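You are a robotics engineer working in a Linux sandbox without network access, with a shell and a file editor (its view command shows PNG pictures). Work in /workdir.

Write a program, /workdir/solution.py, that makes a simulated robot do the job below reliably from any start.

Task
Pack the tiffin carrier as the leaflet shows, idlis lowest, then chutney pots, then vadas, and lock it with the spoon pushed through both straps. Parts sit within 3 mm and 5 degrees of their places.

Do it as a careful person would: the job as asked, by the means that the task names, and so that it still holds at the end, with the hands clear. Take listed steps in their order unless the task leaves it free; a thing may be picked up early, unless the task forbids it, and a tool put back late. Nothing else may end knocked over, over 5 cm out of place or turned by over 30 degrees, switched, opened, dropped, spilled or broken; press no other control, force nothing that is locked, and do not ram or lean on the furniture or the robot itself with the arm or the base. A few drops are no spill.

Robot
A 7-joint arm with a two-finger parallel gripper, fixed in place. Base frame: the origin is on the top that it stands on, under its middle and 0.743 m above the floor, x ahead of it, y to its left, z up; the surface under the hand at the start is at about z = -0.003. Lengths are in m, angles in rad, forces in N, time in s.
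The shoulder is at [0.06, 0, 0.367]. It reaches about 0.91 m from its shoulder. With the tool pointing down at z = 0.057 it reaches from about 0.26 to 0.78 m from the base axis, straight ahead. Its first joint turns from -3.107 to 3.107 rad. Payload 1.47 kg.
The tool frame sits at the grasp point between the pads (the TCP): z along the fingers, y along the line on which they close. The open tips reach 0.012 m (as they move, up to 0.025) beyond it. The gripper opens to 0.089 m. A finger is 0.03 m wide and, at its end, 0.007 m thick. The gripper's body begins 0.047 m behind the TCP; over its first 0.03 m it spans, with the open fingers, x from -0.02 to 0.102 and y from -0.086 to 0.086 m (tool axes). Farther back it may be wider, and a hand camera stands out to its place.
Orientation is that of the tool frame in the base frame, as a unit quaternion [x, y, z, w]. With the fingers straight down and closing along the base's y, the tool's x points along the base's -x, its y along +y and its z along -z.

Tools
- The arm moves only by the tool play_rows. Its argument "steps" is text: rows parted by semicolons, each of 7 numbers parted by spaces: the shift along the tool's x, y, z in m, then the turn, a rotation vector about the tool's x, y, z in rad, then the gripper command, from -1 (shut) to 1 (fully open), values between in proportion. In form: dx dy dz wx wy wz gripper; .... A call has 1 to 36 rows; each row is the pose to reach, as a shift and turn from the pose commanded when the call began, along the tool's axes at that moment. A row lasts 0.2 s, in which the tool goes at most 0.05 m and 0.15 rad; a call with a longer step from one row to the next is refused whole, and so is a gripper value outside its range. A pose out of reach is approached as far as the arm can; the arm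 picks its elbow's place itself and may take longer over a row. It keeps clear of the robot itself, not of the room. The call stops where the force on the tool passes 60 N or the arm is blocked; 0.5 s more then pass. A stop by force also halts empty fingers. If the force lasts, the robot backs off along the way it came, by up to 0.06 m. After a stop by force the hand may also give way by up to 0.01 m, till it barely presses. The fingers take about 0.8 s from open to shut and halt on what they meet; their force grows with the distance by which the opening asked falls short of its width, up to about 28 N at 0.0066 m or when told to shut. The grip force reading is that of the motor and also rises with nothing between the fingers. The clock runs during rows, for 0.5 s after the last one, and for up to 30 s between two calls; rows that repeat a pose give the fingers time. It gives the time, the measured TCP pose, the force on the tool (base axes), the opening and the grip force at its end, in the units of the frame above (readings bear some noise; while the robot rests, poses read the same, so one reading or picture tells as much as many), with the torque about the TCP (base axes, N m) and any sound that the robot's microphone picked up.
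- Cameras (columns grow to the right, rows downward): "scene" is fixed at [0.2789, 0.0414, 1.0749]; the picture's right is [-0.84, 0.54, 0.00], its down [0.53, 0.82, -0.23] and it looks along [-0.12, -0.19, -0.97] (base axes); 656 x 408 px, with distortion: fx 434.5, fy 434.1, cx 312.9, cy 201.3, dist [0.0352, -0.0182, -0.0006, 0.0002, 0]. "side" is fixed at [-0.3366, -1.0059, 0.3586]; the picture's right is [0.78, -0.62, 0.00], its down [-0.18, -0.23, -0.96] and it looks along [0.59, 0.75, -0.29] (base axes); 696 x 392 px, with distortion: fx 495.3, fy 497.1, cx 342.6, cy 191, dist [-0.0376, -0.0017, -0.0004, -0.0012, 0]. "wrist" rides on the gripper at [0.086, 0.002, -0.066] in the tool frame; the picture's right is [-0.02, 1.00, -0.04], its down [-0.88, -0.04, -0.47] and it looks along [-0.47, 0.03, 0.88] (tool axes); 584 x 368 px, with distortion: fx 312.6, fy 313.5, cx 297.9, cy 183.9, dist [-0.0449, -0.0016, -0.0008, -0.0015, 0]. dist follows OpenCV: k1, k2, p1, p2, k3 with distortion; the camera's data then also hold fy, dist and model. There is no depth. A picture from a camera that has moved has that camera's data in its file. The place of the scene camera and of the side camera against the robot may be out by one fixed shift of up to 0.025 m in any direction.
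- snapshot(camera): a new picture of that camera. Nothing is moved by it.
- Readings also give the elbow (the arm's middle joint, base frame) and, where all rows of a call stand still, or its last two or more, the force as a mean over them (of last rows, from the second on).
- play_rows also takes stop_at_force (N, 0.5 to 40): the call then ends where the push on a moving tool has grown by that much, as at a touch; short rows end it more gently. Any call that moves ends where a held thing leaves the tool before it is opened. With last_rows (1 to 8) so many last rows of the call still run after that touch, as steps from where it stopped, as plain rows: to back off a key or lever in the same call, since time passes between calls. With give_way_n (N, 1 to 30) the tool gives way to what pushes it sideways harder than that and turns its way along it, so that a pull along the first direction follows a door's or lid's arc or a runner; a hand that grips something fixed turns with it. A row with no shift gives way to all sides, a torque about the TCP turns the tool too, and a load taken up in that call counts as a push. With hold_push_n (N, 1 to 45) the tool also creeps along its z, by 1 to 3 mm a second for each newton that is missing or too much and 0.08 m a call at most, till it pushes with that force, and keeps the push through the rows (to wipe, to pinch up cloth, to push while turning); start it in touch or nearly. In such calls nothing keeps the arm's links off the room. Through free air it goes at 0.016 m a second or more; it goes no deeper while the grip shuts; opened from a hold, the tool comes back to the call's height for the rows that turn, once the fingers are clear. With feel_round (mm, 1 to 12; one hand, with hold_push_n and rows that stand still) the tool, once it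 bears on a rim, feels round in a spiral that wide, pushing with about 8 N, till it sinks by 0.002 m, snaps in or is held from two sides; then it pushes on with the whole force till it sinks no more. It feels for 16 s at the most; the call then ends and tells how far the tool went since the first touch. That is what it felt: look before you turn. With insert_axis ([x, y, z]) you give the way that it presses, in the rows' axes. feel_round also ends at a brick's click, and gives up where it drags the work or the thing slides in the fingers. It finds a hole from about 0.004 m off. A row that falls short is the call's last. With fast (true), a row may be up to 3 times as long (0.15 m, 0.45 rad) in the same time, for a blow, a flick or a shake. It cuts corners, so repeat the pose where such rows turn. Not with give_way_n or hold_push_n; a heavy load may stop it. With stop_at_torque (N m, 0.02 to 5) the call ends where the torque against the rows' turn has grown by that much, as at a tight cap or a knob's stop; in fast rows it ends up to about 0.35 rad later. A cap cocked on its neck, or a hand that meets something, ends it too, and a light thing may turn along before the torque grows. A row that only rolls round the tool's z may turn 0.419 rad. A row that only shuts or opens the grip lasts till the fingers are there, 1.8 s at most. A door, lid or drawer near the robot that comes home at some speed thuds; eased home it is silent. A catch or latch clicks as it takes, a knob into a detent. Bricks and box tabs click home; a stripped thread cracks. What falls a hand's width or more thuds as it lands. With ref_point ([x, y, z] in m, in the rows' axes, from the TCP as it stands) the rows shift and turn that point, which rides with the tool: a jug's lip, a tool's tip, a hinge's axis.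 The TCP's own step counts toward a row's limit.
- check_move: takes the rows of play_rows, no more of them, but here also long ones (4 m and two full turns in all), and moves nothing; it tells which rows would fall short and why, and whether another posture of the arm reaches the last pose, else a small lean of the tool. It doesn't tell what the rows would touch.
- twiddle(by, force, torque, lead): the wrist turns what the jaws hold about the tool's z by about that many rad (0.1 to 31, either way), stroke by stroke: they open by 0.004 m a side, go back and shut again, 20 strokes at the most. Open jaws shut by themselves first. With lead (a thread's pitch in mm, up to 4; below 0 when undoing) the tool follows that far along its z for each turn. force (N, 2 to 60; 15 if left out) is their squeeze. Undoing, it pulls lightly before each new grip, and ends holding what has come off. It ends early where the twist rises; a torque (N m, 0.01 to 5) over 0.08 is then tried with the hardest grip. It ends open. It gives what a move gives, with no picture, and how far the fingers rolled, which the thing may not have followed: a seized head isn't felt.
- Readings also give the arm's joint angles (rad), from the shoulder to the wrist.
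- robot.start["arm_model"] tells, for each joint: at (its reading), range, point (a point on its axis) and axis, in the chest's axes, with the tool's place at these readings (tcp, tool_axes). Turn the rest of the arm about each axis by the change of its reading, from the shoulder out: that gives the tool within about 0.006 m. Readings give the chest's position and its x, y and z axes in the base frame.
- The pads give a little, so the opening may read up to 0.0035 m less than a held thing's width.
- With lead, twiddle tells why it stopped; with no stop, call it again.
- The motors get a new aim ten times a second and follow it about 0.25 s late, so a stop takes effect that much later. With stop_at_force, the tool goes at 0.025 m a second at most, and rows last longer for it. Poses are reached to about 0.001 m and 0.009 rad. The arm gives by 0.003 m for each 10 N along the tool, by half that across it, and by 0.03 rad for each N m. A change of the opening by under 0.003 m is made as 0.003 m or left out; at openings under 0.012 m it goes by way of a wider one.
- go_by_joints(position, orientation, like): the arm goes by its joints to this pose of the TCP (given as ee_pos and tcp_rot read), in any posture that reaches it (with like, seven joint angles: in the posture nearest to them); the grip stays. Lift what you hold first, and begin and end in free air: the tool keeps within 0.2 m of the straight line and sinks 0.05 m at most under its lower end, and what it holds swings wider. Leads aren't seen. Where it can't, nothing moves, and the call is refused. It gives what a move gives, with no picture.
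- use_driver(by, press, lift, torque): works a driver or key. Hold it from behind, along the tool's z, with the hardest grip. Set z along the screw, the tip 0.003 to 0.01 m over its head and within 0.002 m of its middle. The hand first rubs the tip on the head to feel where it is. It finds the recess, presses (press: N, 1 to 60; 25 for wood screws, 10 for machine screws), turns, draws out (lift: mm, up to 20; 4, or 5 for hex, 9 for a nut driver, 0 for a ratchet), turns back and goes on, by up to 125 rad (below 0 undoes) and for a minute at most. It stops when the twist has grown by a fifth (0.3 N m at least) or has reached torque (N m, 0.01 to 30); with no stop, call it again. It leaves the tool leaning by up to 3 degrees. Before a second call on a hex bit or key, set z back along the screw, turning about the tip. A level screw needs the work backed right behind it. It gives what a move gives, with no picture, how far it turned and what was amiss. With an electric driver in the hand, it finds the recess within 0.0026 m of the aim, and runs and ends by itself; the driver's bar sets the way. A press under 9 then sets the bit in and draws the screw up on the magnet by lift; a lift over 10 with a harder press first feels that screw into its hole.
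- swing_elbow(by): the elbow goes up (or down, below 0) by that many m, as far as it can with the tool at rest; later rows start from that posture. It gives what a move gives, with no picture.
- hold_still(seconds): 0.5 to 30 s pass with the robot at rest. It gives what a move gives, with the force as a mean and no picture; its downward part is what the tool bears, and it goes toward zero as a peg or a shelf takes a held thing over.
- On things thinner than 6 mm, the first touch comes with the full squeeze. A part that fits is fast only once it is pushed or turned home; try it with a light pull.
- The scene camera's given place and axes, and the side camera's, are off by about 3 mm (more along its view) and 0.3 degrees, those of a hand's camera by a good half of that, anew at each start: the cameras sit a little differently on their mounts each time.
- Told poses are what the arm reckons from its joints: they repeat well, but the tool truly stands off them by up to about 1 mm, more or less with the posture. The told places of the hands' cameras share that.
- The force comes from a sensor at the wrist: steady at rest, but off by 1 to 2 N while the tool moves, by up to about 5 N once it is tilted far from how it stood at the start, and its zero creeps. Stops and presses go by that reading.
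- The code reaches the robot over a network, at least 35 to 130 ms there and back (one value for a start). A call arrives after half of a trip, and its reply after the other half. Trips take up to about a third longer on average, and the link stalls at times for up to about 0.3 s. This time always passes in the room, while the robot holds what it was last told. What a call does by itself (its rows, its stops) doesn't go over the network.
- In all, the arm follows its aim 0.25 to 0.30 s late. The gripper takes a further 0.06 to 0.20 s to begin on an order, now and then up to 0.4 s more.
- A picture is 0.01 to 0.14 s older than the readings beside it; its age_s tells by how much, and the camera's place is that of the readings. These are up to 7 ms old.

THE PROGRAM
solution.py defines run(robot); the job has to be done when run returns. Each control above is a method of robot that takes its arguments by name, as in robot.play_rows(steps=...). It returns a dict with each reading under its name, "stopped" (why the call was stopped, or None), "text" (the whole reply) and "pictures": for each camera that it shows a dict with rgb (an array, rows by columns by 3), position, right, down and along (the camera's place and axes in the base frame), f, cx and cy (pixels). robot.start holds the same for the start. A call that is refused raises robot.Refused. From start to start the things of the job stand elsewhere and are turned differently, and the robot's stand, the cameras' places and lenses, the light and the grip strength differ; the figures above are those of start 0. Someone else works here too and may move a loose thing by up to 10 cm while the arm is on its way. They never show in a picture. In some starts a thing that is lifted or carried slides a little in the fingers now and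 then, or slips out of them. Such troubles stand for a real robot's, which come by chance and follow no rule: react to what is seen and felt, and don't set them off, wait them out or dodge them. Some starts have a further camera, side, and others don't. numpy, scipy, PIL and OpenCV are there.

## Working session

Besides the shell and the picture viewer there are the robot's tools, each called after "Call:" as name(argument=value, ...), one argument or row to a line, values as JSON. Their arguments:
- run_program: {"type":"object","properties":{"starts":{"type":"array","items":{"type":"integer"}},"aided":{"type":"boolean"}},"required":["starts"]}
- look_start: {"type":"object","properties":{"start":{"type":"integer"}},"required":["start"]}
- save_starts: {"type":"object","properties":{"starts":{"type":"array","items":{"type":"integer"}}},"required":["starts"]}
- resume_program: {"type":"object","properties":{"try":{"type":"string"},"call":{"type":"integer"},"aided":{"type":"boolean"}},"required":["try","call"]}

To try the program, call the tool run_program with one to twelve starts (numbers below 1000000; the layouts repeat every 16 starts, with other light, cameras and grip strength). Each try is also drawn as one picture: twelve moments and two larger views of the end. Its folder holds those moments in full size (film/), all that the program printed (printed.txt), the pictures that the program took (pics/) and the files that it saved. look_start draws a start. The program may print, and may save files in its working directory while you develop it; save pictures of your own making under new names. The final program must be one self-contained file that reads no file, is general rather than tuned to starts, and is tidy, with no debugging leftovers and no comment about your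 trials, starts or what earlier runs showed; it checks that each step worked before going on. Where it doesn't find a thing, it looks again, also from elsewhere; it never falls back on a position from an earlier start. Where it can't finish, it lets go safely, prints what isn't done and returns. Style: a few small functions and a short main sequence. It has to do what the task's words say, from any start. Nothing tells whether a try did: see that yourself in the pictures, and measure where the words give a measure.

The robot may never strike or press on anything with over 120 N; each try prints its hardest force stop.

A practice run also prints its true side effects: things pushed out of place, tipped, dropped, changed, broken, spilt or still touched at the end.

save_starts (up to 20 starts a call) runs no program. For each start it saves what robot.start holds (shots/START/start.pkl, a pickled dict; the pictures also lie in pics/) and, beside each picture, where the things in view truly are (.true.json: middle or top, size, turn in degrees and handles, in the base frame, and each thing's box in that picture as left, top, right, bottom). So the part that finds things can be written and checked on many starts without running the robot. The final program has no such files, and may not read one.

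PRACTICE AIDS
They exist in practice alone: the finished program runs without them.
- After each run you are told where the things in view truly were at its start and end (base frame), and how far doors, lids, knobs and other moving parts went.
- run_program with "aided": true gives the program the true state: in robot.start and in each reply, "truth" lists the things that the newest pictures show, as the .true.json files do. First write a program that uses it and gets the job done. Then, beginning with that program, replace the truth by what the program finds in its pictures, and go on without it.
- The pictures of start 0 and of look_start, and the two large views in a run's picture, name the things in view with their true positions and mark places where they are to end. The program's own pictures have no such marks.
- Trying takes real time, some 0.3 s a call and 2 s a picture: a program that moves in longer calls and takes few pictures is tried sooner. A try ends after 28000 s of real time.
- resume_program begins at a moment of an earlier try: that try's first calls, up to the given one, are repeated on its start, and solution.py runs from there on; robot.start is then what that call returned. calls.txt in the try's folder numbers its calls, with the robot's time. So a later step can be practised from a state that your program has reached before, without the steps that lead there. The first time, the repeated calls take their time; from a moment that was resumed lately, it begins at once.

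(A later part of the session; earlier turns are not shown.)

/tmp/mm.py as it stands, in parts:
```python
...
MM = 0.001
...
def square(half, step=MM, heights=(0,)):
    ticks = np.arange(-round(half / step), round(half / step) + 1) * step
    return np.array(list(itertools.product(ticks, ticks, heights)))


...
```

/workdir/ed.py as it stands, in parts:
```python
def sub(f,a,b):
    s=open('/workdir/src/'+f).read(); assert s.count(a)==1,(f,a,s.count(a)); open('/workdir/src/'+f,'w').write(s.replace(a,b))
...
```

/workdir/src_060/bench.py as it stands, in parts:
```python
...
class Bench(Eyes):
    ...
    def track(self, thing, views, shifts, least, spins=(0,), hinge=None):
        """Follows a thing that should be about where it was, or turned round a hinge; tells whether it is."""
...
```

```bash
cd /workdir && cat src/bench.py
```

```text
COUNTS = {"pot": 3, "vada": 3, "tin": 3, "frame": 1, "lid": 1, "handle": 1, "spoon": 1, "idli": 4}
TRAY_FLOOR = 4 * MM
PLATE = np.vstack([box(-147, 147, 180, z, 40, 50)[:, :3] + [0, 39, 0] for z in (50, 65, 85, 100)]) * MM
STAND = np.vstack([PLATE] + [ring(80, z, 24, x=60)[:, :3] * MM for z in range(100, 450, 25)])


def off_plate(points):
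    return points - np.clip(points, PLATE.min(0), PLATE.max(0))


class Bench(Eyes):
    """Where everything on the table is."""

    def __init__(self, arm):
        super().__init__(arm)
        self.table, self.trays, self.carrier = 0.0, [], Thing("frame", UP)
        self.packed = self.carrier.parts

    @property
    def frame(self):
        return self.all("frame")[0]

    def middle(self, *kinds):
        return np.mean([thing.p for thing in self.all(*kinds)], 0) * FLAT + self.table * UP

    def tray_near(self, p):
        """The middle and the rims of the nearest tray."""
        middles = [sum(rim.axes[:, 0] * (rim.axes[:, 0] @ rim.p) for rim in rims) / 2 for rims in self.trays]
        return min(zip(middles, self.trays), key=lambda tray: span(tray[0] - p))

    def perches(self, spoon):
        """The spoon as it would lie across each rim of its tray, with the bowl free outside."""
        middle, rims = self.tray_near(spoon.p)
        perches = [Thing("spoon", self.place(rim, [30, self.local(rim, middle)[1], 2.5])) for rim in rims]
        for perch, rim in zip(perches, rims):
            perch.axes = rim.axes @ Rotation.from_euler("y", -3, degrees=True).as_matrix()
        return perches

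    def missing(self):
        return [kind for kind, count in COUNTS.items() if len(self.all(kind)) < count]

    def add(self, kinds, views, centre, radius):
        """Adds what is missing of these kinds and shows in the views."""
        for kind in kinds:
            if kind in self.missing():
                self.things += self.find(kind, views, centre + 2 * MM * UP, radius, COUNTS[kind] - len(self.all(kind)))

    def guess_sizes(self, views, centre):
        """A first guess at the scale and at the table's height, by the likeliest round things."""
        things, scores = self.search("base", views, centre, 0.55, keep=3), {}
        for kind in ("pot", "vada", "tin"):
            things += self.search(kind, views, centre + TRAY_FLOOR * UP, 0.55, keep=3)
        for self.scale, z in itertools.product(np.arange(0.92, 1.09, 0.02) * MM, np.arange(-16, 17, 2) * MM):
            scores[self.scale, z] = sum(self.match(thing, views, square(0.018, 1.5 * MM, (z,))).max() for thing in things)
        self.scale, self.table = max(scores, key=scores.get)

    def calibrate(self, views):
        for _ in range(2):
            self.fit(self.all(*COUNTS), views, (5, 5, 0, 2), calibrate=True)
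        if self.all("pot", "tin"):
            self.table = np.median([thing.p[2] for thing in self.all("pot", "tin")]) - TRAY_FLOOR

    def survey(self):
        """Looks from above where the scene camera points, then above the trays, then round about."""
        camera = self.arm.robot.start["pictures"]["scene"]
        aim = camera["position"] - np.multiply(camera["along"], camera["position"][2] / camera["along"][2])
        self.arm.grip(OPEN)
        views = self.look_round(aim)
        self.find_mount(views)
        self.guess_sizes(views, aim)
        spots = []
        for kinds in (("pot", "vada"), ("tin", "frame")):
            self.add(kinds, views, aim + self.table * UP, 0.55)
            spots.append(self.middle(kinds[0]) if self.all(kinds[0]) else 2 * aim - np.mean([aim] + spots, 0))
            views += self.look_round(spots[-1])
            self.calibrate(views)
        self.take_stock(views, aim + self.table * UP)
        for spot in spots + [aim]:
            if self.missing():
                views += self.look_round(spot - 0.12 * unit(self.arm.bearing(aim)))
                self.take_stock(views, aim + self.table * UP)
        if self.missing():
            raise Trouble("not found: " + ", ".join(self.missing()))

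    def take_stock(self, views, centre):
        self.things = []
        self.add(("pot", "vada", "tin", "frame"), views, centre, 0.55)
        self.calibrate(views)
        if self.all("frame") and self.all("pot") and self.all("tin"):
            food, tins = self.middle("pot", "vada"), self.middle("tin")
            self.things += self.search("leaflet", views, self.middle("frame"), 0.3, 0.01, np.arange(0, 360, 3.0))
            self.add(("spoon",), views, food + 2 * MM * UP, 0.28)
            self.add(("lid",), views, tins, 0.22)
            self.add(COUNTS, views, centre, 0.55)
            self.calibrate(views)
            self.trays = [self.find_tray(views, p) for p in (food, tins)]
            for thing in self.things:
                self.settle(thing)

    def obstacles(self, near, skip):
        """Points on all that the hand could touch near a place."""
        gone = self.all("spoon") if skip.kind == "spoon" else [skip]
        others = [thing for thing in self.things if thing not in gone or thing.kind == "frame"]
        points = [STAND] + [self.place(thing, SHAPES[thing.kind].body) for thing in others]
        for rims in self.trays:
            along = np.vstack([self.place(rim, SHAPES["rim"].body) for rim in rims])
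            points.append(along[np.all([self.local(rim, along)[:, 0] < 1 for rim in rims], 0)])
        if skip.kind == "spoon":
            points.append([p + (self.ground(p) - 2 * MM) * UP for p in near * FLAT + square(0.03, 0.006)])
        points = np.vstack(points)
        return points[span(points - near) < 0.07 + 3 * np.maximum(points[:, 2] - near[2], 0) + 0.06 * (skip.kind == "tin")]

    def ground(self, p):
        """Height of the tray's floor or of the table under a point."""
        on_tray = any(all(self.local(rim, p)[0] < 0 for rim in rims) for rims in self.trays)
        return self.table + TRAY_FLOOR * on_tray

    def settle(self, thing):
        """Takes the known height of the ground for a thing that stands on it."""
        if -7 < (thing.p[2] - self.ground(thing.p)) / MM < (7 if thing.kind == "spoon" else 3) and thing.tilt < 1.5:
            thing.p = thing.p * FLAT + self.ground(thing.p) * UP

    def track(self, thing, views, shifts, least, spins=(0,), hinge=None):
        """Follows a thing that should be about where it was, or turned round a hinge; tells whether it is."""
        p, axes, scores = thing.p, thing.axes, []
        was = self.match(thing, views[-1:])[0]  #DBG
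        pivot, axis = hinge or (p, UP)
        turns = Rotation.from_rotvec(np.outer(spins, axis), degrees=True).as_matrix()
        for by, change in zip(spins, turns):
            thing.put(pivot + change @ (p - pivot), change @ axes)
            scores.append(self.match(thing, views, shifts) - 0.08 * ramp(span(shifts), 0, 0.007) - min(abs(by), 4) / 100)
        spin, shift = divmod(np.argmax(scores), len(shifts))
        thing.put(pivot + turns[spin] @ (p - pivot) + shifts[shift], turns[spin] @ axes)
        self.fit([thing], views, (3, 3 * shifts[:, 2].any(), 3 * bool(hinge), 0 if thing.kind in ROUND else 2))
        thing.score = self.match(thing, views[-1:])[0]
        found = thing.score > least * TELLS[thing.kind][3]
        log('track' if found else 'LOST', thing, 'by', np.round((thing.p - p) / MM, 1), true_of(thing), 'was%.2f' % was, '+%d' % len(thing.parts))  #DBG
        if not found:
            thing.put(p, axes)
        return found

    def carrier_shows(self, view):
        """Whether the frame, with all that is in it, plainly stands where it stood."""
        log('shows %.2f' % self.match(self.carrier, [view], square(MM, MM / 2)).max(), true_of(self.frame))  #DBG
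        return self.match(self.carrier, [view], square(MM, MM / 2)).max() > 0.19

    def track_carrier(self, views, spin=20):
        """Follows the frame with all that is in it; while it is open, also the frame and the top tin by themselves."""
        self.carrier.p, self.carrier.axes = self.frame.p, self.frame.axes
        found = self.track(self.carrier, views, square(0.012), 0.6, spins=range(-spin, spin + 1, 2))
        if found and self.all("lid")[0] not in self.packed:
            self.track(self.frame, views, square(0.002, MM / 2), 0.65, spins=np.arange(-2, 2.1, 0.5))
            for tin in self.top_tin():
                self.track(tin, views, square(0.003), 1.0)
        return found

    def top_tin(self):
        return [thing for thing in self.packed if thing.kind == "tin"][-1:]

    def find_carrier(self):
        """Looks round for the frame with all that is in it."""
        views, carrier, shifts = self.look_round(self.frame.p), self.carrier, square(0.12, 0.003)
        carrier.put(carrier.p + shifts[self.match(carrier, views, shifts).argmax()], carrier.axes)
        self.track_carrier(views, 88)
        log('find_carrier', carrier, true_of(carrier))  #DBG

    def target(self, kind, place):
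        """Where a thing's foot is to end; food goes half of the way with its tin."""
        play = sum((tin.p - self.frame.p) * FLAT for tin in self.top_tin() if kind in FOOD)
        return self.place(self.frame, place) + play / 2

    def find_packed(self, kind, views, goal):
        """A thing of this kind that lies in the carrier at the goal's height and is not yet known, as a list."""
        if kind == "idli":
            idli = Thing(kind, self.frame.p * FLAT + goal * UP)
            return [idli] * any(self.fit_crease(idli, view, square(0.04)) for view in views)
        if kind == "lid" and any(self.match(vada, views)[0] > 0.3 for vada in self.all("vada")):
            return []
        return self.find(kind, views, goal, 0.045)

    def find_again(self, thing, hand, goal):
        """Looks round above where a thing was, where the hand was and where it belongs, till it is found."""
        self.things.remove(thing)
        for ease, spot in itertools.product((1, 0.85), (thing.p, hand, goal, self.tray_near(hand)[0])):
            views = self.look_round(spot)
            found = self.find_packed(thing.kind, views, goal) if span(spot - goal) < 0.12 else []
            for height in (2, -4, -10) if thing.kind == "spoon" else (2,):
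                found += self.find(thing.kind, views, spot * FLAT + (self.table + height * MM) * UP, 0.22, 1, ease)
            for spoon in found if thing.kind == "spoon" else ():
                shifts = square(0.002, MM, np.arange(-4, 5, 2) * MM)
                self.track(spoon, views, shifts, 0, range(-8, 9), (spoon.p, spoon.axes[:, 1]))
            log('find_again', found)  #DBG
            if found:
                best = max(found, key=lambda other: self.match(other, views)[0])
                thing.put(best.p, best.axes)
                self.settle(thing)
                return self.things.append(thing)
        raise Lost(f"the {thing.kind} is not to be found")
```

```bash
cd /workdir && cat > /tmp/e.py <<'E'
from ed import *
sub('bench.py','self.track(self.frame, views, square(0.002, MM / 2), 0.65','self.track(self.frame, views, square(0.004, MM / 2), 0.65')
E
PYTHONPATH=. python3 /tmp/e.py && ./mk task.py dbg.py && cp -r src src_063 && sed -n 1,330p src/task.py
```

```text
Grasp = namedtuple("Grasp", "ahead side height lean width turns flaw", defaults=[0])
Plan = namedtuple("Plan", "cost thing grasp turn spare drop")
LAYERS = (("idli", 33, (45, 135, 225, 315)), ("pot", 31, (30, 150, 270)), ("vada", 31, (30, 150, 270)))
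STRAP_TOP, LOCKED, DRAWN = 175, np.array([103, 0, 148]), 160
TIP, STEM = np.array([-189, 0, 13]), np.array([-85, 0, 13])
TOPS = {"tin": 6, "idli": 20, "pot": 30, "vada": 20, "lid": 28, "handle": 49, "spoon": 11, "frame": 4}
NEAR_ENOUGH = {"tin": 1.4, "idli": 1.4, "pot": 1.2, "vada": 1.2, "lid": 1.6, "handle": 3, "spoon": 1.5}
FAINTER = {"spoon": 0.7, "pot": 0.7, "idli": 0.88}  # these show less plainly from close by
SOFT = {"idli": 42, "vada": 47.8}  # greatest widths
BITE = 6.3  # how far the fingertips reach past the widest part of soft food
SPARES = (0.014, 0.007, 0.0035)
ACROSS = np.add.outer((90, 270), (0, -12, 12, -24, 24)).ravel()
SWIVELS, SKEWS, SAGS = (0, -25, 25, -45, 45, -70, 70), np.arange(-8, 8.1, 0.5), np.arange(-14, 2) * MM
JIGGLE = np.vstack([np.zeros((2, 3)), 1.5 * unit([0, 180, 90, 270]), 2.6 * unit([45, 225, 135, 315, 0, 180, 90, 270])])
PROBES = 2.5 * np.array([[0, 0, 0], [0, 1, 0], [0, -1, 0], [0, 0, 1], [0, 0, -1], [0, 1.8, 0.4], [0, -1.8, 0.4]])
SEATS = {  # the height over its seat to which a part is lowered, that under which it counts as in, the push it may meet
    "tin": (2, 3.2, 0.7), "lid": (-1, 1, 20), "handle": (1, 6, 20)}


def steps():
    """What goes where in the frame, in the leaflet's order."""
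    for level, (food, radius, angles) in enumerate(LAYERS):
        yield "tin", (4 + 40 * level) * UP
        for angle in angles:
            yield food, radius * unit(angle) + (10 + 40 * level) * UP
    yield from (("lid", 124 * UP), ("handle", 152 * UP), ("spoon", LOCKED))


def grasps(kind, scale):
    """Ways to hold a thing: the fingertips' place from its foot, the lean, its width, the hand's turns against it."""
    turns = np.arange(0, 360, 5.0 if kind in FOOD else 10.0)
    for lean in (-14, -6, 0, 6, 12, 20, 28) if kind in FOOD else (-15, 0, 12, 22, 33):
        rise, slope, _ = unit(lean) * MM
        if kind == "tin":
            ahead = -(12.5 * MM + 7.5 * abs(slope)) * slope / rise
            yield from (Grasp(ahead, side * scale, 46 * scale - 0.025, lean, 4 * scale, turns) for side in (59, -59))
        elif kind == "lid":
            yield Grasp(-6 * slope, 0, 13 * scale + 14 * abs(slope), lean, 32 * scale, turns)
        elif kind == "handle":
            yield Grasp(-14 * slope, 0, 42 * scale - 0.014, lean, 14 * scale, (0, 180))
        elif kind == "spoon":
            for depth, end in itertools.product((13, 9, 5), (0, 180)):
                yield Grasp(-depth * slope, 0, 14 * scale - depth * rise, lean, 34 * scale, (end,), 2 * (13 - depth))
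        elif kind == "pot":
            yield from (Grasp(ahead * MM, 0, 14 * scale + 6 * abs(slope), lean, 46 * scale, turns) for ahead in (-6, 0, 6))
        else:
            for shift in (-10, -5, 0, 5, 10):
                ahead, height = shift * rise - BITE * slope, 10 * scale - BITE * rise - shift * slope
                if height > 12.5 * abs(slope) + 0.5 * MM:
                    yield Grasp(ahead, 0, height, lean, SOFT[kind] * scale, turns, (150 * ahead) ** 2)


def touches(kind, scale):
    """Ways to set the fingertips on a thing; a dome slips from under their slanted ends, so it gets their lower edge."""
    for lean, ahead in itertools.product((0, -6, 6, -12, 12, -18, 20), (0, -5, 5)):
        gap = 18 * scale * (kind == "idli")
        if kind == "idli" and abs(lean) > 6:
            gap, ahead = 0, ahead / 2 - 12.5 * np.sign(lean)
        yield Grasp(ahead * MM, 0, TOPS[kind] * scale + abs(lean) / 4700, lean, gap, np.arange(0, 360, 10.0))


def grasp_pose(p, grasp, yaw):
    pose = Pose(p + grasp.ahead * unit(yaw) + grasp.side * unit(yaw + 90) + grasp.height * UP, yaw, grasp.lean)
    return shifted(pose, -tip_depth(grasp.width) * tool_axes(pose)[:, 2])


def alike(a, b):
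    return np.linalg.norm(a.p - b.p) < 0.03 and abs(wrap(a.yaw - b.yaw)) < 20 and abs(a.lean - b.lean) < 10


class Packer:
    def __init__(self, robot):
        self.arm = Arm(robot)
        self.bench = Bench(self.arm)
        self.held, self.grasp, self.hold, self.origin = None, None, None, None
        self.tried, self.failed, self.places = None, [], {}
        self.last_thing = None  #DBG

    def cost(self, pose, boxes, points, room):
        """Grows as the fingers or the hand lack room, with the arm's strain, and near poses that failed."""
        gaps = clearances(pose, boxes, points)
        lack = np.maximum([1 - gaps[:5].min() / room, 1 - gaps[5:].min() / 0.006], 0)
        return 10 * lack @ lack + self.arm.strain(pose) + 8 * sum(alike(pose, other) for other in self.failed)

    def best_turn(self, places, yaw, grasp, spare, points, room):
        """The cost of the turn that suits the hand best at all these places, and that turn."""
        boxes = hand_boxes(grasp.width + spare, grasp.width)
        return min((max(self.cost(grasp_pose(p, grasp, yaw + by), boxes, points, room) for p in places), by)
                   for by in grasp.turns)

    def best_pose(self, thing, ways):
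        """The pose and the opening that suit the hand best, among these ways to meet a thing."""
        points = self.bench.obstacles(thing.p, thing)
        scored = [(*self.best_turn([thing.p], thing.yaw, grasp, 0, points, 3 * MM), grasp) for grasp in ways]
        _, by, grasp = min(scored, key=lambda s: s[0] + abs(s[2].lean - ways[0].lean) / 4)
        log('   pose c%.1f' % _, by, np.array(grasp[:5]))  #DBG
        self.tried = grasp_pose(thing.p, grasp, thing.yaw + by)
        return self.tried, grasp.width

    def way_in(self, thing, place):
        """The points that a thing passes last on the way to its place, and the obstacles there."""
        backs = np.linspace(0, DRAWN, 6 if thing.kind == "spoon" else 1)
        way = np.array([self.bench.target(thing.kind, place + back * unit(0)) for back in backs])
        return way, np.vstack([self.bench.obstacles(p, thing) for p in way])

    def plan(self, things, place):
        """Which of these like things to take, and how; food at the edge of reach goes first, while the tin has room."""
        bench, kind, puts = self.bench, things[0].kind, []
        way, points = self.way_in(things[0], place)
        for grasp in grasps(kind, bench.scale):
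            for drop in (0, 0.006, 0.01, 0.013, 0.0155, 0.018) if kind in SOFT else (0,):
                cost, _ = self.best_turn(way + drop * UP, bench.frame.yaw, grasp, 0.004, points, 2 * MM)
                puts.append((cost + 400 * drop + abs(grasp.lean) / 10 + grasp.flaw, grasp, drop))
                if cost < 2:
                    break
        best, farthest = Plan(np.inf, *[None] * 5), max(things, key=lambda thing: span(thing.p - self.arm.shoulder))
        for thing in [farthest] if kind in FOOD and span(farthest.p - self.arm.shoulder) > 0.72 else things:
            points = bench.obstacles(thing.p, thing)
            for (put_cost, grasp, drop), spare in itertools.product(sorted(puts, key=lambda p: p[0]), SPARES):
                if put_cost + 300 * (0.014 - spare) < best.cost:
                    cost, by = self.best_turn([thing.p], thing.yaw, grasp, spare, points, 3 * MM)
                    plan = Plan(cost + put_cost + 300 * (0.014 - spare), thing, grasp, by, spare, drop)
                    best = min(best, plan, key=lambda p: p.cost)
        return best

    def spoon_turn(self, turns):
        """Which of these turns of the carrier suits the spoon best; a half turn is no more than a change of sides."""
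        bench, carrier, axes, best = self.bench, self.bench.carrier, self.bench.carrier.axes, (np.inf, 0)
        for by in turns:
            bother = abs(wrap(by, 180)) / 2
            if bother < best[0]:
                carrier.put(carrier.p, turn(by) @ axes)
                best = min(best, (self.plan(bench.perches(*bench.all("spoon")), LOCKED).cost + bother, by))
                log('side', by, '%.1f' % best[0])  #DBG
        carrier.put(carrier.p, axes)
        return best[1]

    def choose_side(self):
        """Decides from which side the spoon will go in; the frame's x axis then points there."""
        frame, carrier = self.bench.frame, self.bench.carrier
        carrier.put(frame.p, frame.axes)
        self.bench.packed.append(frame)
        if self.spoon_turn(np.add.outer(SWIVELS, (0, 180)).ravel()) > 90:
            carrier.put(frame.p, turn(frame.yaw + 180))

    def squeeze_gently(self, width):
        """Shuts the fingers just far enough to hold soft food; small changes go by way of a wider opening."""
        arm, opening = self.arm, width - 0.3 * MM
        while opening > width - 5 * MM:
            arm.grip(opening)
            felt = arm.squeeze()
            log('   squeeze %.1f %.2f' % ((opening - width) / MM, felt))  #DBG
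            if felt > 0.4:
                return
            arm.grip(opening + 4 * MM)
            opening -= (0.25 if felt > 0.16 else 0.5) * MM
        raise Lost("nothing is between the fingers")

    def approach(self, thing, plan):
        """Brings the open fingers round the thing, and looks at it on the way."""
        arm, bench, views = self.arm, self.bench, []
        self.tried = pose = grasp_pose(thing.p, plan.grasp, thing.yaw + plan.turn)
        arm.grip(plan.grasp.width + plan.spare)
        arm.travel(shifted(pose, 0.1 * UP), pose)
        for height, step, least in ((0.03, 0.005, 0.95), (0, 0.003, 0.75)):
            views.append(bench.look())
            if not bench.track(thing, views, square(0.012), least * FAINTER.get(thing.kind, 1)):
                raise Lost(f"the {thing.kind} is not where it was")
            pose = grasp_pose(thing.p, plan.grasp, thing.yaw + plan.turn)
            arm.move(at_height(pose, arm.p[2]))
            if arm.move(shifted(pose, height * UP), step, stop_at_force=3) and arm.p[2] > pose.p[2] + 2.5 * MM:
                raise Trouble(f"something is in the way of the {thing.kind}")

    def pick(self, thing, plan):
        arm, bench = self.arm, self.bench
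        self.approach(thing, plan)
        if thing.kind in SOFT:
            self.squeeze_gently(plan.grasp.width)
        else:
            arm.grip(0.0)
        if not arm.holding() or abs(arm.gap - plan.grasp.width) > 0.006:
            raise Lost(f"the {thing.kind} is not between the fingers")
        self.grasp = plan.grasp
        self.centre(thing)
        if thing.kind == "spoon":
            bench.track(thing, [bench.look()], square(0.005), 0.4, SKEWS)
        self.note_hold(thing)
        self.lift(thing)
        if not arm.holding():
            raise Trouble(f"the {thing.kind} does not come along")

    def centre(self, thing):
        """The fingers draw a thing to their middle; a tin's wall also lines up along the pads."""
        p, yaw, _ = self.arm.pose
        off = p - grasp_pose(thing.p + self.grasp.height * thing.axes[:, 2], self.grasp, yaw).p
        thing.p = thing.p + turn(yaw) @ (off @ turn(yaw) * [thing.kind == "tin", 1, 0])

    def lift(self, thing):
        """Lifts a thing; where it reaches under the plate of the robot's stand, draws it out first."""
        arm, points = self.arm, self.bench.place(thing, SHAPES[thing.kind].body)
        way, by = unit(heading(off_plate(thing.p))), np.zeros(3)
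        while span(off_plate(points + by)).min() < (0.012 if thing.kind == "spoon" else MM):
            by = by + 0.003 * way
        self.origin, arm.keep_off = shifted(arm.pose, by), 0.38 if thing.kind == "spoon" else 0.28
        if by.any():
            arm.move(shifted(arm.pose, 0.012 * UP), 0.004)
            arm.move(shifted(arm.pose, by), 0.006)
        arm.move(shifted(self.origin, (0.02 if thing.kind == "spoon" else 0.06) * UP), 0.01)

    def note_hold(self, thing):
        self.held, self.hold = thing, ((thing.p - self.arm.p) @ self.arm.axes, self.arm.axes.T @ thing.axes)
        self.arm.carrying = True

    def carried(self):
        """The held thing, where the hand now has it."""
        self.held.put(self.arm.p + self.arm.axes @ self.hold[0], self.arm.axes @ self.hold[1])
        return self.held

    def check_hold(self, view):
        """Makes sure that the thing is still held, and measures it anew if it has plainly slid."""
        arm, bench, thing = self.arm, self.bench, self.carried()
        if not arm.holding():
            raise Lost(f"the {thing.kind} slipped out of the fingers")
        p, sags = thing.p, square(0.7 * MM, 0.35 * MM, SAGS)
        scores = bench.match(thing, [view], sags)
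        swings = (range(-12, 13, 3), (arm.p + 0.015 * arm.axes[:, 2], arm.axes[:, 1])) * (thing.kind not in FOOD)
        if thing.kind not in ROUND:
            thing.p, thing.score = p + sags[scores.argmax()] * UP, scores.max()
        elif bench.track(thing, [view], square(0.002, MM, SAGS), 0.5, *swings) and thing.kind == "tin":
            self.centre(thing)
        if thing.p[2] < p[2] - 2.5 * MM or scores[sags[:, 2] == 0].max() < 0.6 * thing.score:
            log('SLID', thing, np.round((thing.p - p) / MM, 1), true_of(thing))  #DBG
            self.note_hold(thing)
        self.carried()

    def aim(self, place, spin=0):
        """The pose of the hand that brings the held thing level to its place."""
        thing, pose = self.carried(), self.arm.pose
        spin = spin if thing.kind in ROUND else wrap(self.bench.frame.yaw - thing.yaw, 180)
        pose = Pose(self.bench.target(thing.kind, place), pose.yaw + spin,
                    pose.lean - np.degrees(thing.axes[:, 2] @ unit(pose.yaw)))
        return shifted(pose, -tool_axes(pose) @ self.hold[0])

    def look_down(self, thing):
        """A picture from straight above a thing, with its length across the picture; from higher up with a full hand."""
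        height, leans = (0.34, (0, 10)) if self.held else (0.26, (18, 8, 26))
        ways = [Grasp(0.055, 0, height + self.bench.table - thing.p[2], lean, OPEN, ACROSS) for lean in leans]
        self.arm.travel(self.best_pose(thing, ways)[0])
        view = self.bench.look()
        if self.held:
            self.carried()
        return view

    def overlook(self):
        """Looks down on the carrier, and follows it."""
        for _ in range(3):
            view = self.look_down(self.bench.frame)
            if self.bench.track_carrier([view]):
                return view
            self.bench.find_carrier()
        raise Trouble("the carrier is not to be seen")

    def bring(self, place, plan, height):
        """Carries the held thing to a height over its place, and looks at both."""
        arm, bench = self.arm, self.bench
        for seen in (False, True):
            way, points = self.way_in(self.held, place)
            cost, by = self.best_turn(way + plan.drop * UP, bench.frame.yaw, plan.grasp, 0.004, points, 2 * MM)
            log('   bring c%.1f' % cost, by)  #DBG
            if cost > 1.5 * plan.cost + 20:
                raise Lost("the carrier has been moved to where the hand lacks room")
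            self.tried, back = grasp_pose(way[0], plan.grasp, bench.frame.yaw + by), way[-1] - way[0]
            arm.travel(*[shifted(self.tried, off) for off in (height * UP, height * UP + back, back, 0)])
            view = bench.look()
            self.check_hold(view)
            if bench.carrier_shows(view) or seen:
                return
            if not bench.carrier_shows(self.look_down(bench.frame)):
                self.overlook()

    def lower(self, place, spin=0):
        """Lowers the held part toward its seat till it bears; returns how far above the seat it ends."""
        arm, low = self.arm, SEATS[self.held.kind][0]
        goal = self.aim(place + low * UP, spin)
        arm.move(at_height(arm.pose, max(arm.p[2] + 0.005, goal.p[2] + 0.009)), 0.004)
        arm.move(at_height(goal, arm.p[2]), 0.004)
        if arm.p[2] < goal.p[2] + 0.03 or not arm.move(shifted(goal, 0.01 * UP), 0.004, stop_at_force=3):
            arm.move(goal, 0.0012, stop_at_force=3 if low > 0 else 5)
        return (arm.p[2] - goal.p[2]) / MM + low

    def seat(self, place):
        """Sets the held part on the one below; where it catches, tries round about, then where it sank deepest."""
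        arm, bench, kind, stops = self.arm, self.bench, self.held.kind, []
        play = sum(bench.local(bench.frame, tin.p) * FLAT for tin in bench.top_tin() if kind in ROUND)
        free, (_, high, push) = arm.rest()[2], SEATS[kind]
        for k, by in enumerate([*JIGGLE, *JIGGLE]):
            stops.append(self.lower(place + 0.7 * play + by, 5 * (kind == "lid" and 0 < k < 5)))
            log('seat %.1f' % stops[-1], np.round(arm.rest() - free * UP, 1))  #DBG
            if stops[-1] < high + min(k, 5) / 6 * (kind == "lid") and arm.rest()[2] - free < push:
                return
            if k >= len(JIGGLE) and stops[-1] < min(*stops, 8) + 1:
                return
            if k == 0:
                arm.move(shifted(arm.pose, 0.015 * UP), 0.005)
                self.check_hold(bench.look())
        raise Trouble(f"the {kind} does not seat")

    def put(self, place, plan):
        arm = self.arm
        over = (STRAP_TOP - place[2]) * self.bench.scale
        self.bring(place, plan, over + 0.03)
        goal = self.aim(place)
        arm.move(shifted(goal, (over + 0.012) * UP), 0.005)
        if self.held.kind in FOOD:
            goal = shifted(goal, (plan.drop + 0.5 * MM) * UP)
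            if arm.ease(shifted(goal, 0.02 * UP), 2.5, 0.005) > 0.003:
                raise Trouble(f"the {self.held.kind} does not go in")
            arm.move(goal, 0.0015, stop_at_force=1.5)
            self.bench.look(); log('LOW %.1f' % ((arm.p - goal.p)[2] / MM), true_of(self.carried()))  #DBG
        else:
            self.seat(place)
        self.let_go()

    def amend_hold(self, bowl, tip):
        """Notes that the two ends of the held spoon are off by so much, in its own axes."""
        spoon, bend = self.carried(), Rotation.from_rotvec(np.cross(unit(0), tip - bowl) / TIP[0])
        spoon.put(self.bench.place(spoon, bowl), spoon.axes @ bend.as_matrix())
        self.note_hold(spoon)
```

```bash
cd /workdir && sed -n 331,640p src/task.py
```

```text
    def level_spoon(self, place):
        """Learns the droop of the spoon's tip by feeling the near strap's top; tells whether it then gets to the slot."""
        arm, bench = self.arm, self.bench
        for _ in range(4):
            arm.move(self.aim(place + [146, 0, 75]), 0.01, stop_at_force=3)
            free = arm.torque()
            arm.move(self.aim(place + [146, 0, 24]), 0.005, stop_at_force=3)
            arm.creep(-0.03, lambda: (arm.torque() - free) @ bench.frame.axes[:, 1] > 0.05)
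            droop = bench.local(bench.frame, bench.place(self.carried(), TIP))[2] - STRAP_TOP - 1.5
            log('DROOP %.1f' % droop)  #DBG
            missed = droop < -8
            self.amend_hold(np.zeros(3), -droop * UP * (not missed))
            if abs(droop) < 4 or missed:
                break
        way = ([146, 0, 24], [DRAWN, 0, 24], [DRAWN, 0, 0])
        return abs(droop) < 4 and all(arm.ease(self.aim(place + off), 3, 0.005) < 0.003 for off in way)

    def push_through(self, place):
        """Pushes the spoon in by steps: gives way where its stem bears, and feels round where its tip keeps catching."""
        arm, back, caught, probes = self.arm, DRAWN, np.inf, list(np.diff(PROBES, axis=0))
        free = np.array([arm.rest(), arm.torque()])
        for _ in range(90):
            back -= 4
            stopped = arm.move(self.aim(place + [back, 0, 0]), 0.001, stop_at_force=1.3 if back > 130 else 1.9)
            force, torque = ([arm.rest(), arm.torque()] - free) @ self.bench.frame.axes
            log('PUSH', back, np.round(force, 1), np.round(torque, 2), 'STOP' * stopped)  #DBG
            push = force * [0, 1, 1] + 25 * np.cross(unit(0), torque)
            off = -np.sign(push) * (abs(push) > 1.2)
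            if stopped or min(force[0], -torque[1] / SENSOR) > 1:
                again, caught, back = caught - back < 9, back, min(back + 8, DRAWN)
                arm.move(self.aim(place + [back, 0, 0]), 0.002)
                if again and not probes:
                    break
                self.amend_hold(1.2 * off * (abs(force) > 1.2), probes.pop(0) if again else np.zeros(3))
                arm.move(self.aim(place + [back - 1, 0, 0]), 0.0005)
            elif back:
                self.amend_hold(1.2 * off, 0.6 * off * ((back > 130) | (push * UP > 0)))
            else:
                return True
        return False

    def captive(self):
        """Whether a strap holds the spoon down when it is lifted a little."""
        arm, start, free = self.arm, self.arm.pose, self.arm.rest()[2]
        caught = arm.creep(0.012, lambda: arm.rest()[2] < free - 0.8)
        log('CAPTIVE', caught, np.round((arm.p - start.p) / MM, 1))  #DBG
        arm.move(start, MM)
        return caught

    def thread(self, place, plan):
        """Pushes the spoon through both straps; where it does not go, draws it back."""
        self.bring(place, plan, 0.075)
        sabotage(self)  #DBG
        if not self.level_spoon(place):
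            raise Trouble("the spoon does not get to the strap")
        if not (self.push_through(place) and self.captive()):
            self.arm.move(self.aim(place + [DRAWN, 0, 0]), 0.005)
            raise Trouble("the spoon does not go through the straps")
        self.let_go()

    def let_go(self):
        arm, narrow = self.arm, not self.held or self.carried().kind in FOOD
        self.held, arm.carrying, arm.keep_off = None, False, 0.28
        arm.grip(min(arm.gap + (0.0045 if narrow else 0.012), OPEN))
        arm.rest()
        if narrow and self.last_thing: self.bench.look(); log('FELL', true_of(self.last_thing))  #DBG
        self.rise()

    def rise(self):
        arm = self.arm
        if arm.p[2] < CLEAR_Z + 0.03:
            with contextlib.suppress(OutOfReach):
                arm.move(shifted(arm.pose, 0.03 * UP), 0.01)
            arm.climb(max(CLEAR_Z, arm.p[2] + 0.03))
        arm.grip(OPEN)

    def inspect(self, things):
        """Looks into the carrier; returns how far each of the things is from its place."""
        bench, views = self.bench, [self.overlook()]
        for thing in things:
            thing.put(thing.p * FLAT + bench.target(thing.kind, self.places[thing]) * UP, turn(thing.yaw))
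            if thing.kind == "spoon":
                thing.p = thing.p - 1.5 * MM * UP
                views.append(self.look_down(thing))
            if thing.kind == "idli":
                found = bench.fit_crease(thing, views[0], square(0.012, 0.3 * MM))
            else:
                found = bench.track(thing, views, square(0.012), 0.5 if thing.kind == "spoon" else 0.7)
            if not found and thing not in bench.packed:
                raise Lost(f"the {thing.kind} is not where it was put")
            result(bench, thing, self.places[thing], thing.p - bench.target(thing.kind, self.places[thing]))  #DBG
        return [thing.p - bench.target(thing.kind, self.places[thing]) for thing in things]

    def touch_top(self, thing):
        """Sets the fingertips lightly on a thing; returns how far above its seen top that is, and the free force."""
        arm, (pose, gap) = self.arm, self.best_pose(thing, list(touches(thing.kind, self.bench.scale)))
        arm.grip(gap)
        arm.travel(at_height(pose, CLEAR_Z), pose)
        if arm.ease(shifted(pose, 0.012 * UP), 2, 0.005) < 0.003:
            free = arm.rest()[2]
            early = arm.move(shifted(pose, 0.004 * UP), 0.001, stop_at_force=1.5)
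            if early or arm.creep(-0.011, lambda: arm.rest()[2] - free > 1.1):
                return arm.p[2] - pose.p[2], free
        raise Trouble(f"the fingers miss the {thing.kind}")

    def nudge(self, thing, by):
        """Slides a thing along by its top; under shut fingers, an idli first rocks a little."""
        log('NUDGE', thing.kind, np.round(by / MM, 1))  #DBG
        try:
            _, free = self.touch_top(thing)
            rocks = thing.kind == "idli" and not self.arm.opening
            self.arm.drag(by + 1.2 * MM * rocks * unit(heading(by)), free)
            thing.p = thing.p + by / 2
        except Trouble:
            log('NUDGEFAIL', traceback.format_exc()[-80:])  #DBG
            self.failed.append(self.tried)
        self.rise()

    def take_hold(self, thing):
        """Grips a seated part again; tells whether it is held."""
        arm, plan = self.arm, self.plan([thing], self.places[thing])
        self.tried = pose = grasp_pose(thing.p, plan.grasp, thing.yaw + plan.turn)
        arm.grip(plan.grasp.width + plan.spare)
        arm.travel(at_height(pose, CLEAR_Z), pose)
        if arm.ease(pose, 2, 0.005) > 0.003:
            return False
        arm.grip(0.0)
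        return arm.holding()

    def shove(self, thing, by):
        """Moves a seated part along in the fingers."""
        log('NUDGE shove', thing.kind, np.round(by / MM, 1))  #DBG
        if self.take_hold(thing):
            self.arm.move(shifted(self.tried, by + MM * UP), 0.0007)
        self.let_go()

    def make_room(self):
        """Turns the carrier by its handle, where the spoon lacks room before the strap; tells whether it tried."""
        arm, carrier, by = self.arm, self.bench.carrier, self.spoon_turn(SWIVELS)
        if not by:
            return False
        if self.take_hold(*self.bench.all("handle")):
            start = arm.pose
            with contextlib.suppress(OutOfReach):
                for spin in [*range(0, by, 13 * np.sign(by))[1:], by + np.sign(by), by]:
                    arm.move(Pose(carrier.p + turn(spin) @ (start.p - carrier.p), start.yaw + spin, start.lean))
            carrier.put(carrier.p, turn(arm.pose.yaw - start.yaw) @ carrier.axes)
        self.failed.append(self.tried)
        self.let_go()
        self.overlook()
        return True

    def gauge(self):
        """Touches the frame's floor, so that the arm's heights agree with those seen."""
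        for _ in range(3):
            was, high = self.bench.frame.p, np.inf
            with contextlib.suppress(Trouble):
                high, _ = self.touch_top(self.bench.frame)
            self.rise()
            self.overlook()
            log('GAUGE %.1f' % (high / MM), true_of(self.bench.frame))  #DBG
            if abs(high) < 0.005 and span(self.bench.frame.p - was) < 0.02:
                self.arm.offset = -high * UP
                return

    def correct(self, thing):
        """Checks the thing's place, and slides it and the food beside it to where they belong."""
        layer = [other for other in self.bench.packed if other.kind == thing.kind and other.kind in FOOD] + [thing]
        for left in range(2 + 2 * len(layer), -1, -1):
            off, worst = max(zip(self.inspect(layer), layer), key=lambda pair: span(pair[0]))
            if span(off) < NEAR_ENOUGH[thing.kind] * MM or not left:
                break
            (self.shove if left % 2 and thing.kind in ("tin", "lid", "spoon") else self.nudge)(worst, -off * FLAT)
        if span(off) > 3 * MM:
            print(f"Not done: the {worst.kind} sits {span(off) / MM:.0f} mm from its place")

    def set_down(self):
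        """Brings back what is still held, or as near as the arm gets, and clears the hand."""
        arm = self.arm
        for by in np.arange(0, 0.1, 0.02) if self.held else ():
            easy = (arm.shoulder + 0.45 * unit(arm.bearing(self.origin.p)) - self.origin.p) * FLAT
            goal = shifted(self.origin, by * unit(heading(easy)))
            with contextlib.suppress(Lost, OutOfReach):
                if arm.holding():
                    arm.travel(shifted(goal, 0.05 * UP), goal)
                    arm.move(goal, 0.002, stop_at_force=2)
                break
        self.let_go()

    def slide_out(self, plan, place):
        """Slides food out of the tray's corner, if the fingers lack room there; tells whether it did."""
        thing, was = plan.thing, plan.thing.p
        by = 0.01 * unit(heading(self.bench.tray_near(was)[0] - was))
        thing.p = was + by
        better, thing.p = plan.cost > 8 and self.plan([thing], place).cost < plan.cost - 8, was
        if better:
            self.nudge(thing, by)
            self.bench.track(thing, [self.look_down(thing)], square(0.012), 0.8)
        return span(thing.p - was) > 0.003

    def stem_ways(self, spoon, perch):
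        """Ways to take the spoon by its stem to a perch, with a turn over the tray's middle: cost, grasp and poses."""
        bench, stem = self.bench, self.bench.place(spoon, STEM)
        points = np.vstack([bench.obstacles(bench.place(thing, STEM), spoon) for thing in (spoon, perch)])
        for lean, end, depth in itertools.product((0, -15, 12, 22, 33), (0, 180), (10, 4)):
            height = max(stem[2] - depth * MM, bench.ground(stem)) + abs(lean) / 4700 - spoon.p[2]
            grasp = Grasp(STEM[0] * bench.scale * unit(end)[0], 0, height, lean, 9 * bench.scale, (end,), (10 - depth) / 3)
            a, b = (grasp_pose(thing.p, grasp, thing.yaw + end) for thing in (spoon, perch))
            over = bench.tray_near(stem)[0] + (max(a.p[2], b.p[2]) + 0.02) * UP
            way = [a, *[Pose(over, a.yaw + k * wrap(b.yaw - a.yaw), lean) for k in (0, 0.5, 1)], at_height(b, over[2]), b]
            boxes = hand_boxes(grasp.width + SPARES[1], grasp.width)
            cost = max(self.cost(pose, boxes, points, 3 * MM) for pose in way)
            winding = sum(np.diff([self.arm.twist(pose) / 70 for pose in way]) ** 2)
            yield 0.7 * cost + grasp.flaw + abs(lean) / 10 + winding, grasp, way

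    def lay_out(self, plan, place):
        """Lays the spoon across a rim of the tray, if its bowl can be held better there; tells whether it did."""
        arm, bench, spoon, ways = self.arm, self.bench, plan.thing, []
        for perch in bench.perches(spoon):
            cost, grasp, way = min(self.stem_ways(spoon, perch), key=lambda way: way[0])
            ways.append((cost + self.plan([perch], place).cost, grasp, way, perch))
            log('   perch %.1f %.1f' % (cost, ways[-1][0]), perch, grasp.lean, grasp.turns)  #DBG
        cost, grasp, way, perch = min(ways, key=lambda way: way[0])
        if cost > plan.cost - 3:
            return False
        self.pick(spoon, Plan(cost, spoon, grasp, *grasp.turns, SPARES[1], 0))
        if span(arm.p - way[1].p) > 0.15:
            arm.travel(*way[1:])
        for self.tried in way[1:-1]:
            arm.move(self.tried, 0.012)
        arm.move(way[-1], 0.002, stop_at_force=2)
        self.let_go()
        spoon.put(perch.p, perch.axes)
        return True

    def prepare(self, plan, place):
        """Makes a thing easier to take or to put in, where that is needed; tells whether anything was moved."""
        if plan.thing.kind == "spoon":
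            return self.make_room() or self.lay_out(plan, place)
        return plan.thing.kind in FOOD and self.slide_out(plan, place)

    def recover(self, thing, place, trouble):
        """Clears the hand and finds the thing again; tells whether it lies about where it belongs."""
        bench, kind, hand, was = self.bench, thing.kind, self.arm.p, thing.p
        print(f"Starting over with the {kind}: {trouble}")
        log('TROUBLE', trouble)  #DBG
        self.set_down()
        bench.find_again(thing, hand, bench.target(kind, place))
        if not isinstance(trouble, Lost) or span(thing.p - was) < 0.003:
            self.failed.append(self.tried)
        if kind == "spoon" and thing.p[2] < bench.ground(thing.p) - 9 * MM:
            print("Not done: the spoon has fallen on its face, and is not turned over")
        off = thing.p - bench.target(kind, place)
        return span(off) < (0.03 if kind in FOOD else 0.008) and abs(off[2]) < 0.006

    def pack(self, kind, place):
        """Brings one thing of this kind to its place; after trouble, finds it again and goes on from there."""
        bench, there = self.bench, False
        self.failed, choice = [], [thing for thing in bench.all(kind) if thing not in bench.packed]
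        for _ in range(10):
            plan = self.plan(choice, place)
            thing, self.places[plan.thing] = plan.thing, place
            self.last_thing = thing; save_state(self)  #DBG
            log('PLAN', thing, 'c%.1f' % plan.cost, np.array(plan.grasp[:5]), np.array(plan[3:]))  #DBG
            try:
                if not there:
                    if self.prepare(plan, place):
                        continue
                    self.pick(thing, plan)
                    (self.thread if kind == "spoon" else self.put)(place, plan)
                self.correct(thing)
                return bench.packed.append(thing)
            except Trouble as trouble:
                there = self.recover(thing, place, trouble)
            if span(thing.p - bench.frame.p) < 0.07:
                choice = [thing]
        raise Trouble(f"the {kind} does not get into place")


def run(robot):
    packer, todo = Packer(robot), list(steps())
    todo = todo[:LIMIT]  #DBG
    try:
        packer.bench.survey()
        report(packer.bench)  #DBG
        packer.choose_side()
        packer.gauge()
        while todo:
            packer.pack(*todo[0])
            todo.pop(0)
        packer.rise()
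    except (Trouble, robot.Refused) as trouble:
        log('GAVEUP', traceback.format_exc())  #DBG
        print(f"Stopped, as {trouble}. Not packed: " + ", ".join(kind for kind, _ in todo))
        with contextlib.suppress(Trouble, robot.Refused):
            packer.set_down()
```

Call:
run_program(
  starts=[213,227,229,208,209,210,212,214,215,216,217,218],
  aided=true,
)

```text
start 213: the simulator could not run this start; take another

start 227: the simulator could not run this start; take another

start 229: the simulator could not run this start; take another

start 208: the simulator could not run this start; take another

start 209: the simulator could not run this start; take another

start 210: the simulator could not run this start; take another

start 212: the simulator could not run this start; take another

start 214: the simulator could not run this start; take another

start 215: the simulator could not run this start; take another

start 216: the simulator could not run this start; take another

start 217: the simulator could not run this start; take another

start 218: the simulator could not run this start; take another
```

```bash
cd /workdir && python3 -c "import solution; print('ok')" && ls runs | tail -5 && df -h /workdir /tmp | cat && du -sh runs && free -m
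```

```text
ok
063_start210
063_start212
063_start213
063_start216
063_start229
Filesystem      Size  Used Avail Use% Mounted on
/dev/vda        252G   19G   63G  23% /
/dev/vda        252G   19G   63G  23% /
17G	runs
               total        used        free      shared  buff/cache   available
Mem:            3987         436        3204          13         642        3550
Swap:              0           0           0
```

```bash
cd /workdir && ls -laR runs/063* | head -40; du -sh runs/* | sort -h | tail -3
```

```text
runs/063_start210:
total 4244
drwxr-xr-x   4 agent agent    4096 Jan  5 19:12 .
drwxr-xr-x 206 agent agent   12288 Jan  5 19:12 ..
drwxr-xr-x   2 agent agent    4096 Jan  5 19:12 .link
-rw-r--r--   1 agent agent    1082 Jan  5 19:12 log.txt
drwxr-xr-x   2 agent agent    4096 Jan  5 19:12 pics
-rw-r--r--   1 agent agent       0 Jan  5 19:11 printed.txt
-rw-r--r--   1 agent agent  647554 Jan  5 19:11 s000.pkl
-rw-r--r--   1 agent agent  647554 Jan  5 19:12 s001.pkl
-rw-r--r--   1 agent agent  647554 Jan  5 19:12 s002.pkl
-rw-r--r--   1 agent agent   88599 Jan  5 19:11 solution.py
-rw-r--r--   1 agent agent 2271562 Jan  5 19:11 start.pkl

runs/063_start210/.link:
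total 124
drwxr-xr-x 2 agent agent 4096 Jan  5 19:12 .
drwxr-xr-x 4 agent agent 4096 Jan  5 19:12 ..
-rw-r--r-- 1 agent agent 3962 Jan  1  1970 answer0
-rw-r--r-- 1 agent agent 3274 Jan  1  1970 answer1
-rw-r--r-- 1 agent agent 3104 Jan  1  1970 answer10
-rw-r--r-- 1 agent agent 2364 Jan  1  1970 answer11
-rw-r--r-- 1 agent agent 3164 Jan  1  1970 answer12
-rw-r--r-- 1 agent agent 2357 Jan  1  1970 answer13
-rw-r--r-- 1 agent agent 3092 Jan  1  1970 answer2
-rw-r--r-- 1 agent agent 2364 Jan  1  1970 answer3
-rw-r--r-- 1 agent agent 3164 Jan  1  1970 answer4
-rw-r--r-- 1 agent agent 2357 Jan  1  1970 answer5
-rw-r--r-- 1 agent agent 3102 Jan  1  1970 answer6
-rw-r--r-- 1 agent agent 2364 Jan  1  1970 answer7
-rw-r--r-- 1 agent agent 3172 Jan  1  1970 answer8
-rw-r--r-- 1 agent agent 2357 Jan  1  1970 answer9
-rw-r--r-- 1 agent agent   78 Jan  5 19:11 call1
-rw-r--r-- 1 agent agent  342 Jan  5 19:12 call10
-rw-r--r-- 1 agent agent  118 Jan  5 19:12 call11
-rw-r--r-- 1 agent agent   63 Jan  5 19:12 call12
-rw-r--r-- 1 agent agent   64 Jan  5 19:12 call13
-rw-r--r-- 1 agent agent  336 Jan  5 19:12 call14
-rw-r--r-- 1 agent agent  341 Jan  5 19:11 call2
-rw-r--r-- 1 agent agent  117 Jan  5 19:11 call3
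186M	runs/029_start6
186M	runs/060_start195
194M	runs/056_start179
```

```bash
cd /workdir; ls -d runs/063*; for d in runs/063*; do echo $d; tail -c 300 $d/log.txt; cat $d/printed.txt; done; uptime; ps aux --sort=-%cpu | head -8 | cut -c1-200
```

```text
runs/063_start210
runs/063_start212
runs/063_start213
runs/063_start216
runs/063_start229
runs/063_start210
 407.  -285.4  329.7] y-127.0 l-0.1 r-0.1 F [-0.1, 0.5, -0.3] M [-0.06, 0.0, 0.01] g88.8/0.0 q [-0.6 -0.1 -0.1  2.1 -0.   1.1 -1.6] 
   #11 check_move every row is in reach
   #12 hold  t16 [ 407.1 -285.8  330.1] y-127.1 l-0.1 r-0.1 F [0.08, 0.1, -0.11] M [0.0, 0.0, 0.0] g88.8/0.1 
   #13 snap s002
runs/063_start212
02.3  329.8] y-121.8 l-0.1 r-0.2 F [-0.3, 0.2, -0.2] M [-0.05, -0.05, 0.0] g88.9/0.2 q [-0.5 -0.3 -0.   2.4 -0.   1.1 -1.6] 
   #12 check_move every row is in reach
   #13 hold  t13 [ 375.4 -202.5  329.9] y-121.8 l-0.1 r-0.2 F [-0.25, 0.21, -0.09] M [-0.02, -0.05, -0.01] g88.9/0.0 
   #14 snap s002
runs/063_start213
 go_b  t4 [ 283.3 -167.9  329.4] y73.3 l-0.2 r0.0 F [0.2, 0.2, -0.2] M [-0.03, 0.03, 0.0] g88.8/0.0 q [-0.6 -0.7 -0.   2.6  0.   1.2  1.2] 
   #4 check_move every row is in reach
   #5 hold  t6 [ 283.7 -168.2  329.7] y73.1 l-0.2 r0.0 F [0.2, 0.09, -0.13] M [0.0, 0.0, 0.0] g88.8/0.1 
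   #6 snap s000
runs/063_start216
174.2  329.9] y-120.8 l-0.1 r-0.1 F [-0.1, 0.1, -0.1] M [-0.02, -0.01, -0.01] g88.8/0.2 q [-0.5 -0.4 -0.   2.5 -0.   1.1 -1.6] 
   #12 check_move every row is in reach
   #13 hold  t13 [ 352.9 -174.2  329.8] y-120.9 l-0.1 r-0.1 F [0.01, 0.05, 0.02] M [-0.03, 0.03, -0.01] g88.8/0.1 
   #14 snap s002
runs/063_start229
3.9 -275.1  330. ] y40.9 l-0.1 r0.1 F [-0.3, 0.3, -0.2] M [-0.04, -0.04, 0.0] g88.7/0.0 q [-0.8 -0.3 -0.   2.4 -0.   1.1  1.6] 
   #15 check_move every row is in reach
   #16 hold  t25 [ 304.  -274.9  330. ] y40.9 l-0.1 r0.1 F [-0.23, 0.24, -0.11] M [-0.05, -0.02, -0.01] g88.7/0.0 
   #17 snap s003
 19:13:57 up 1 day,  5:16,  0 users,  load average: 0.07, 0.08, 0.06
USER       PID %CPU %MEM    VSZ   RSS TTY      STAT START   TIME COMMAND
root         1  0.5  0.3  67348 15244 ?        S<Ll Jan04   9:39 /process_api --firecracker-init --addr 0.0.0.0:2024 --max-ws-buffer-size 32768 --block-local-connections --log-vsock-port 5002 --contro
root     21240  0.1  0.0      0     0 ?        I    18:49   0:02 [kdamond.0]
root     20756  0.0  0.0      0     0 ?        I    18:23   0:03 [kworker/0:1-virtio_vsock]
root     20819  0.0  0.0      0     0 ?        I    18:27   0:00 [kworker/1:2-mm_percpu_wq]
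root        15  0.0  0.0      0     0 ?        I    Jan04   0:15 [rcu_preempt]
root     20622  0.0  0.0      0     0 ?        I    17:28   0:00 [kworker/u8:2-ext4-rsv-conversion]
```

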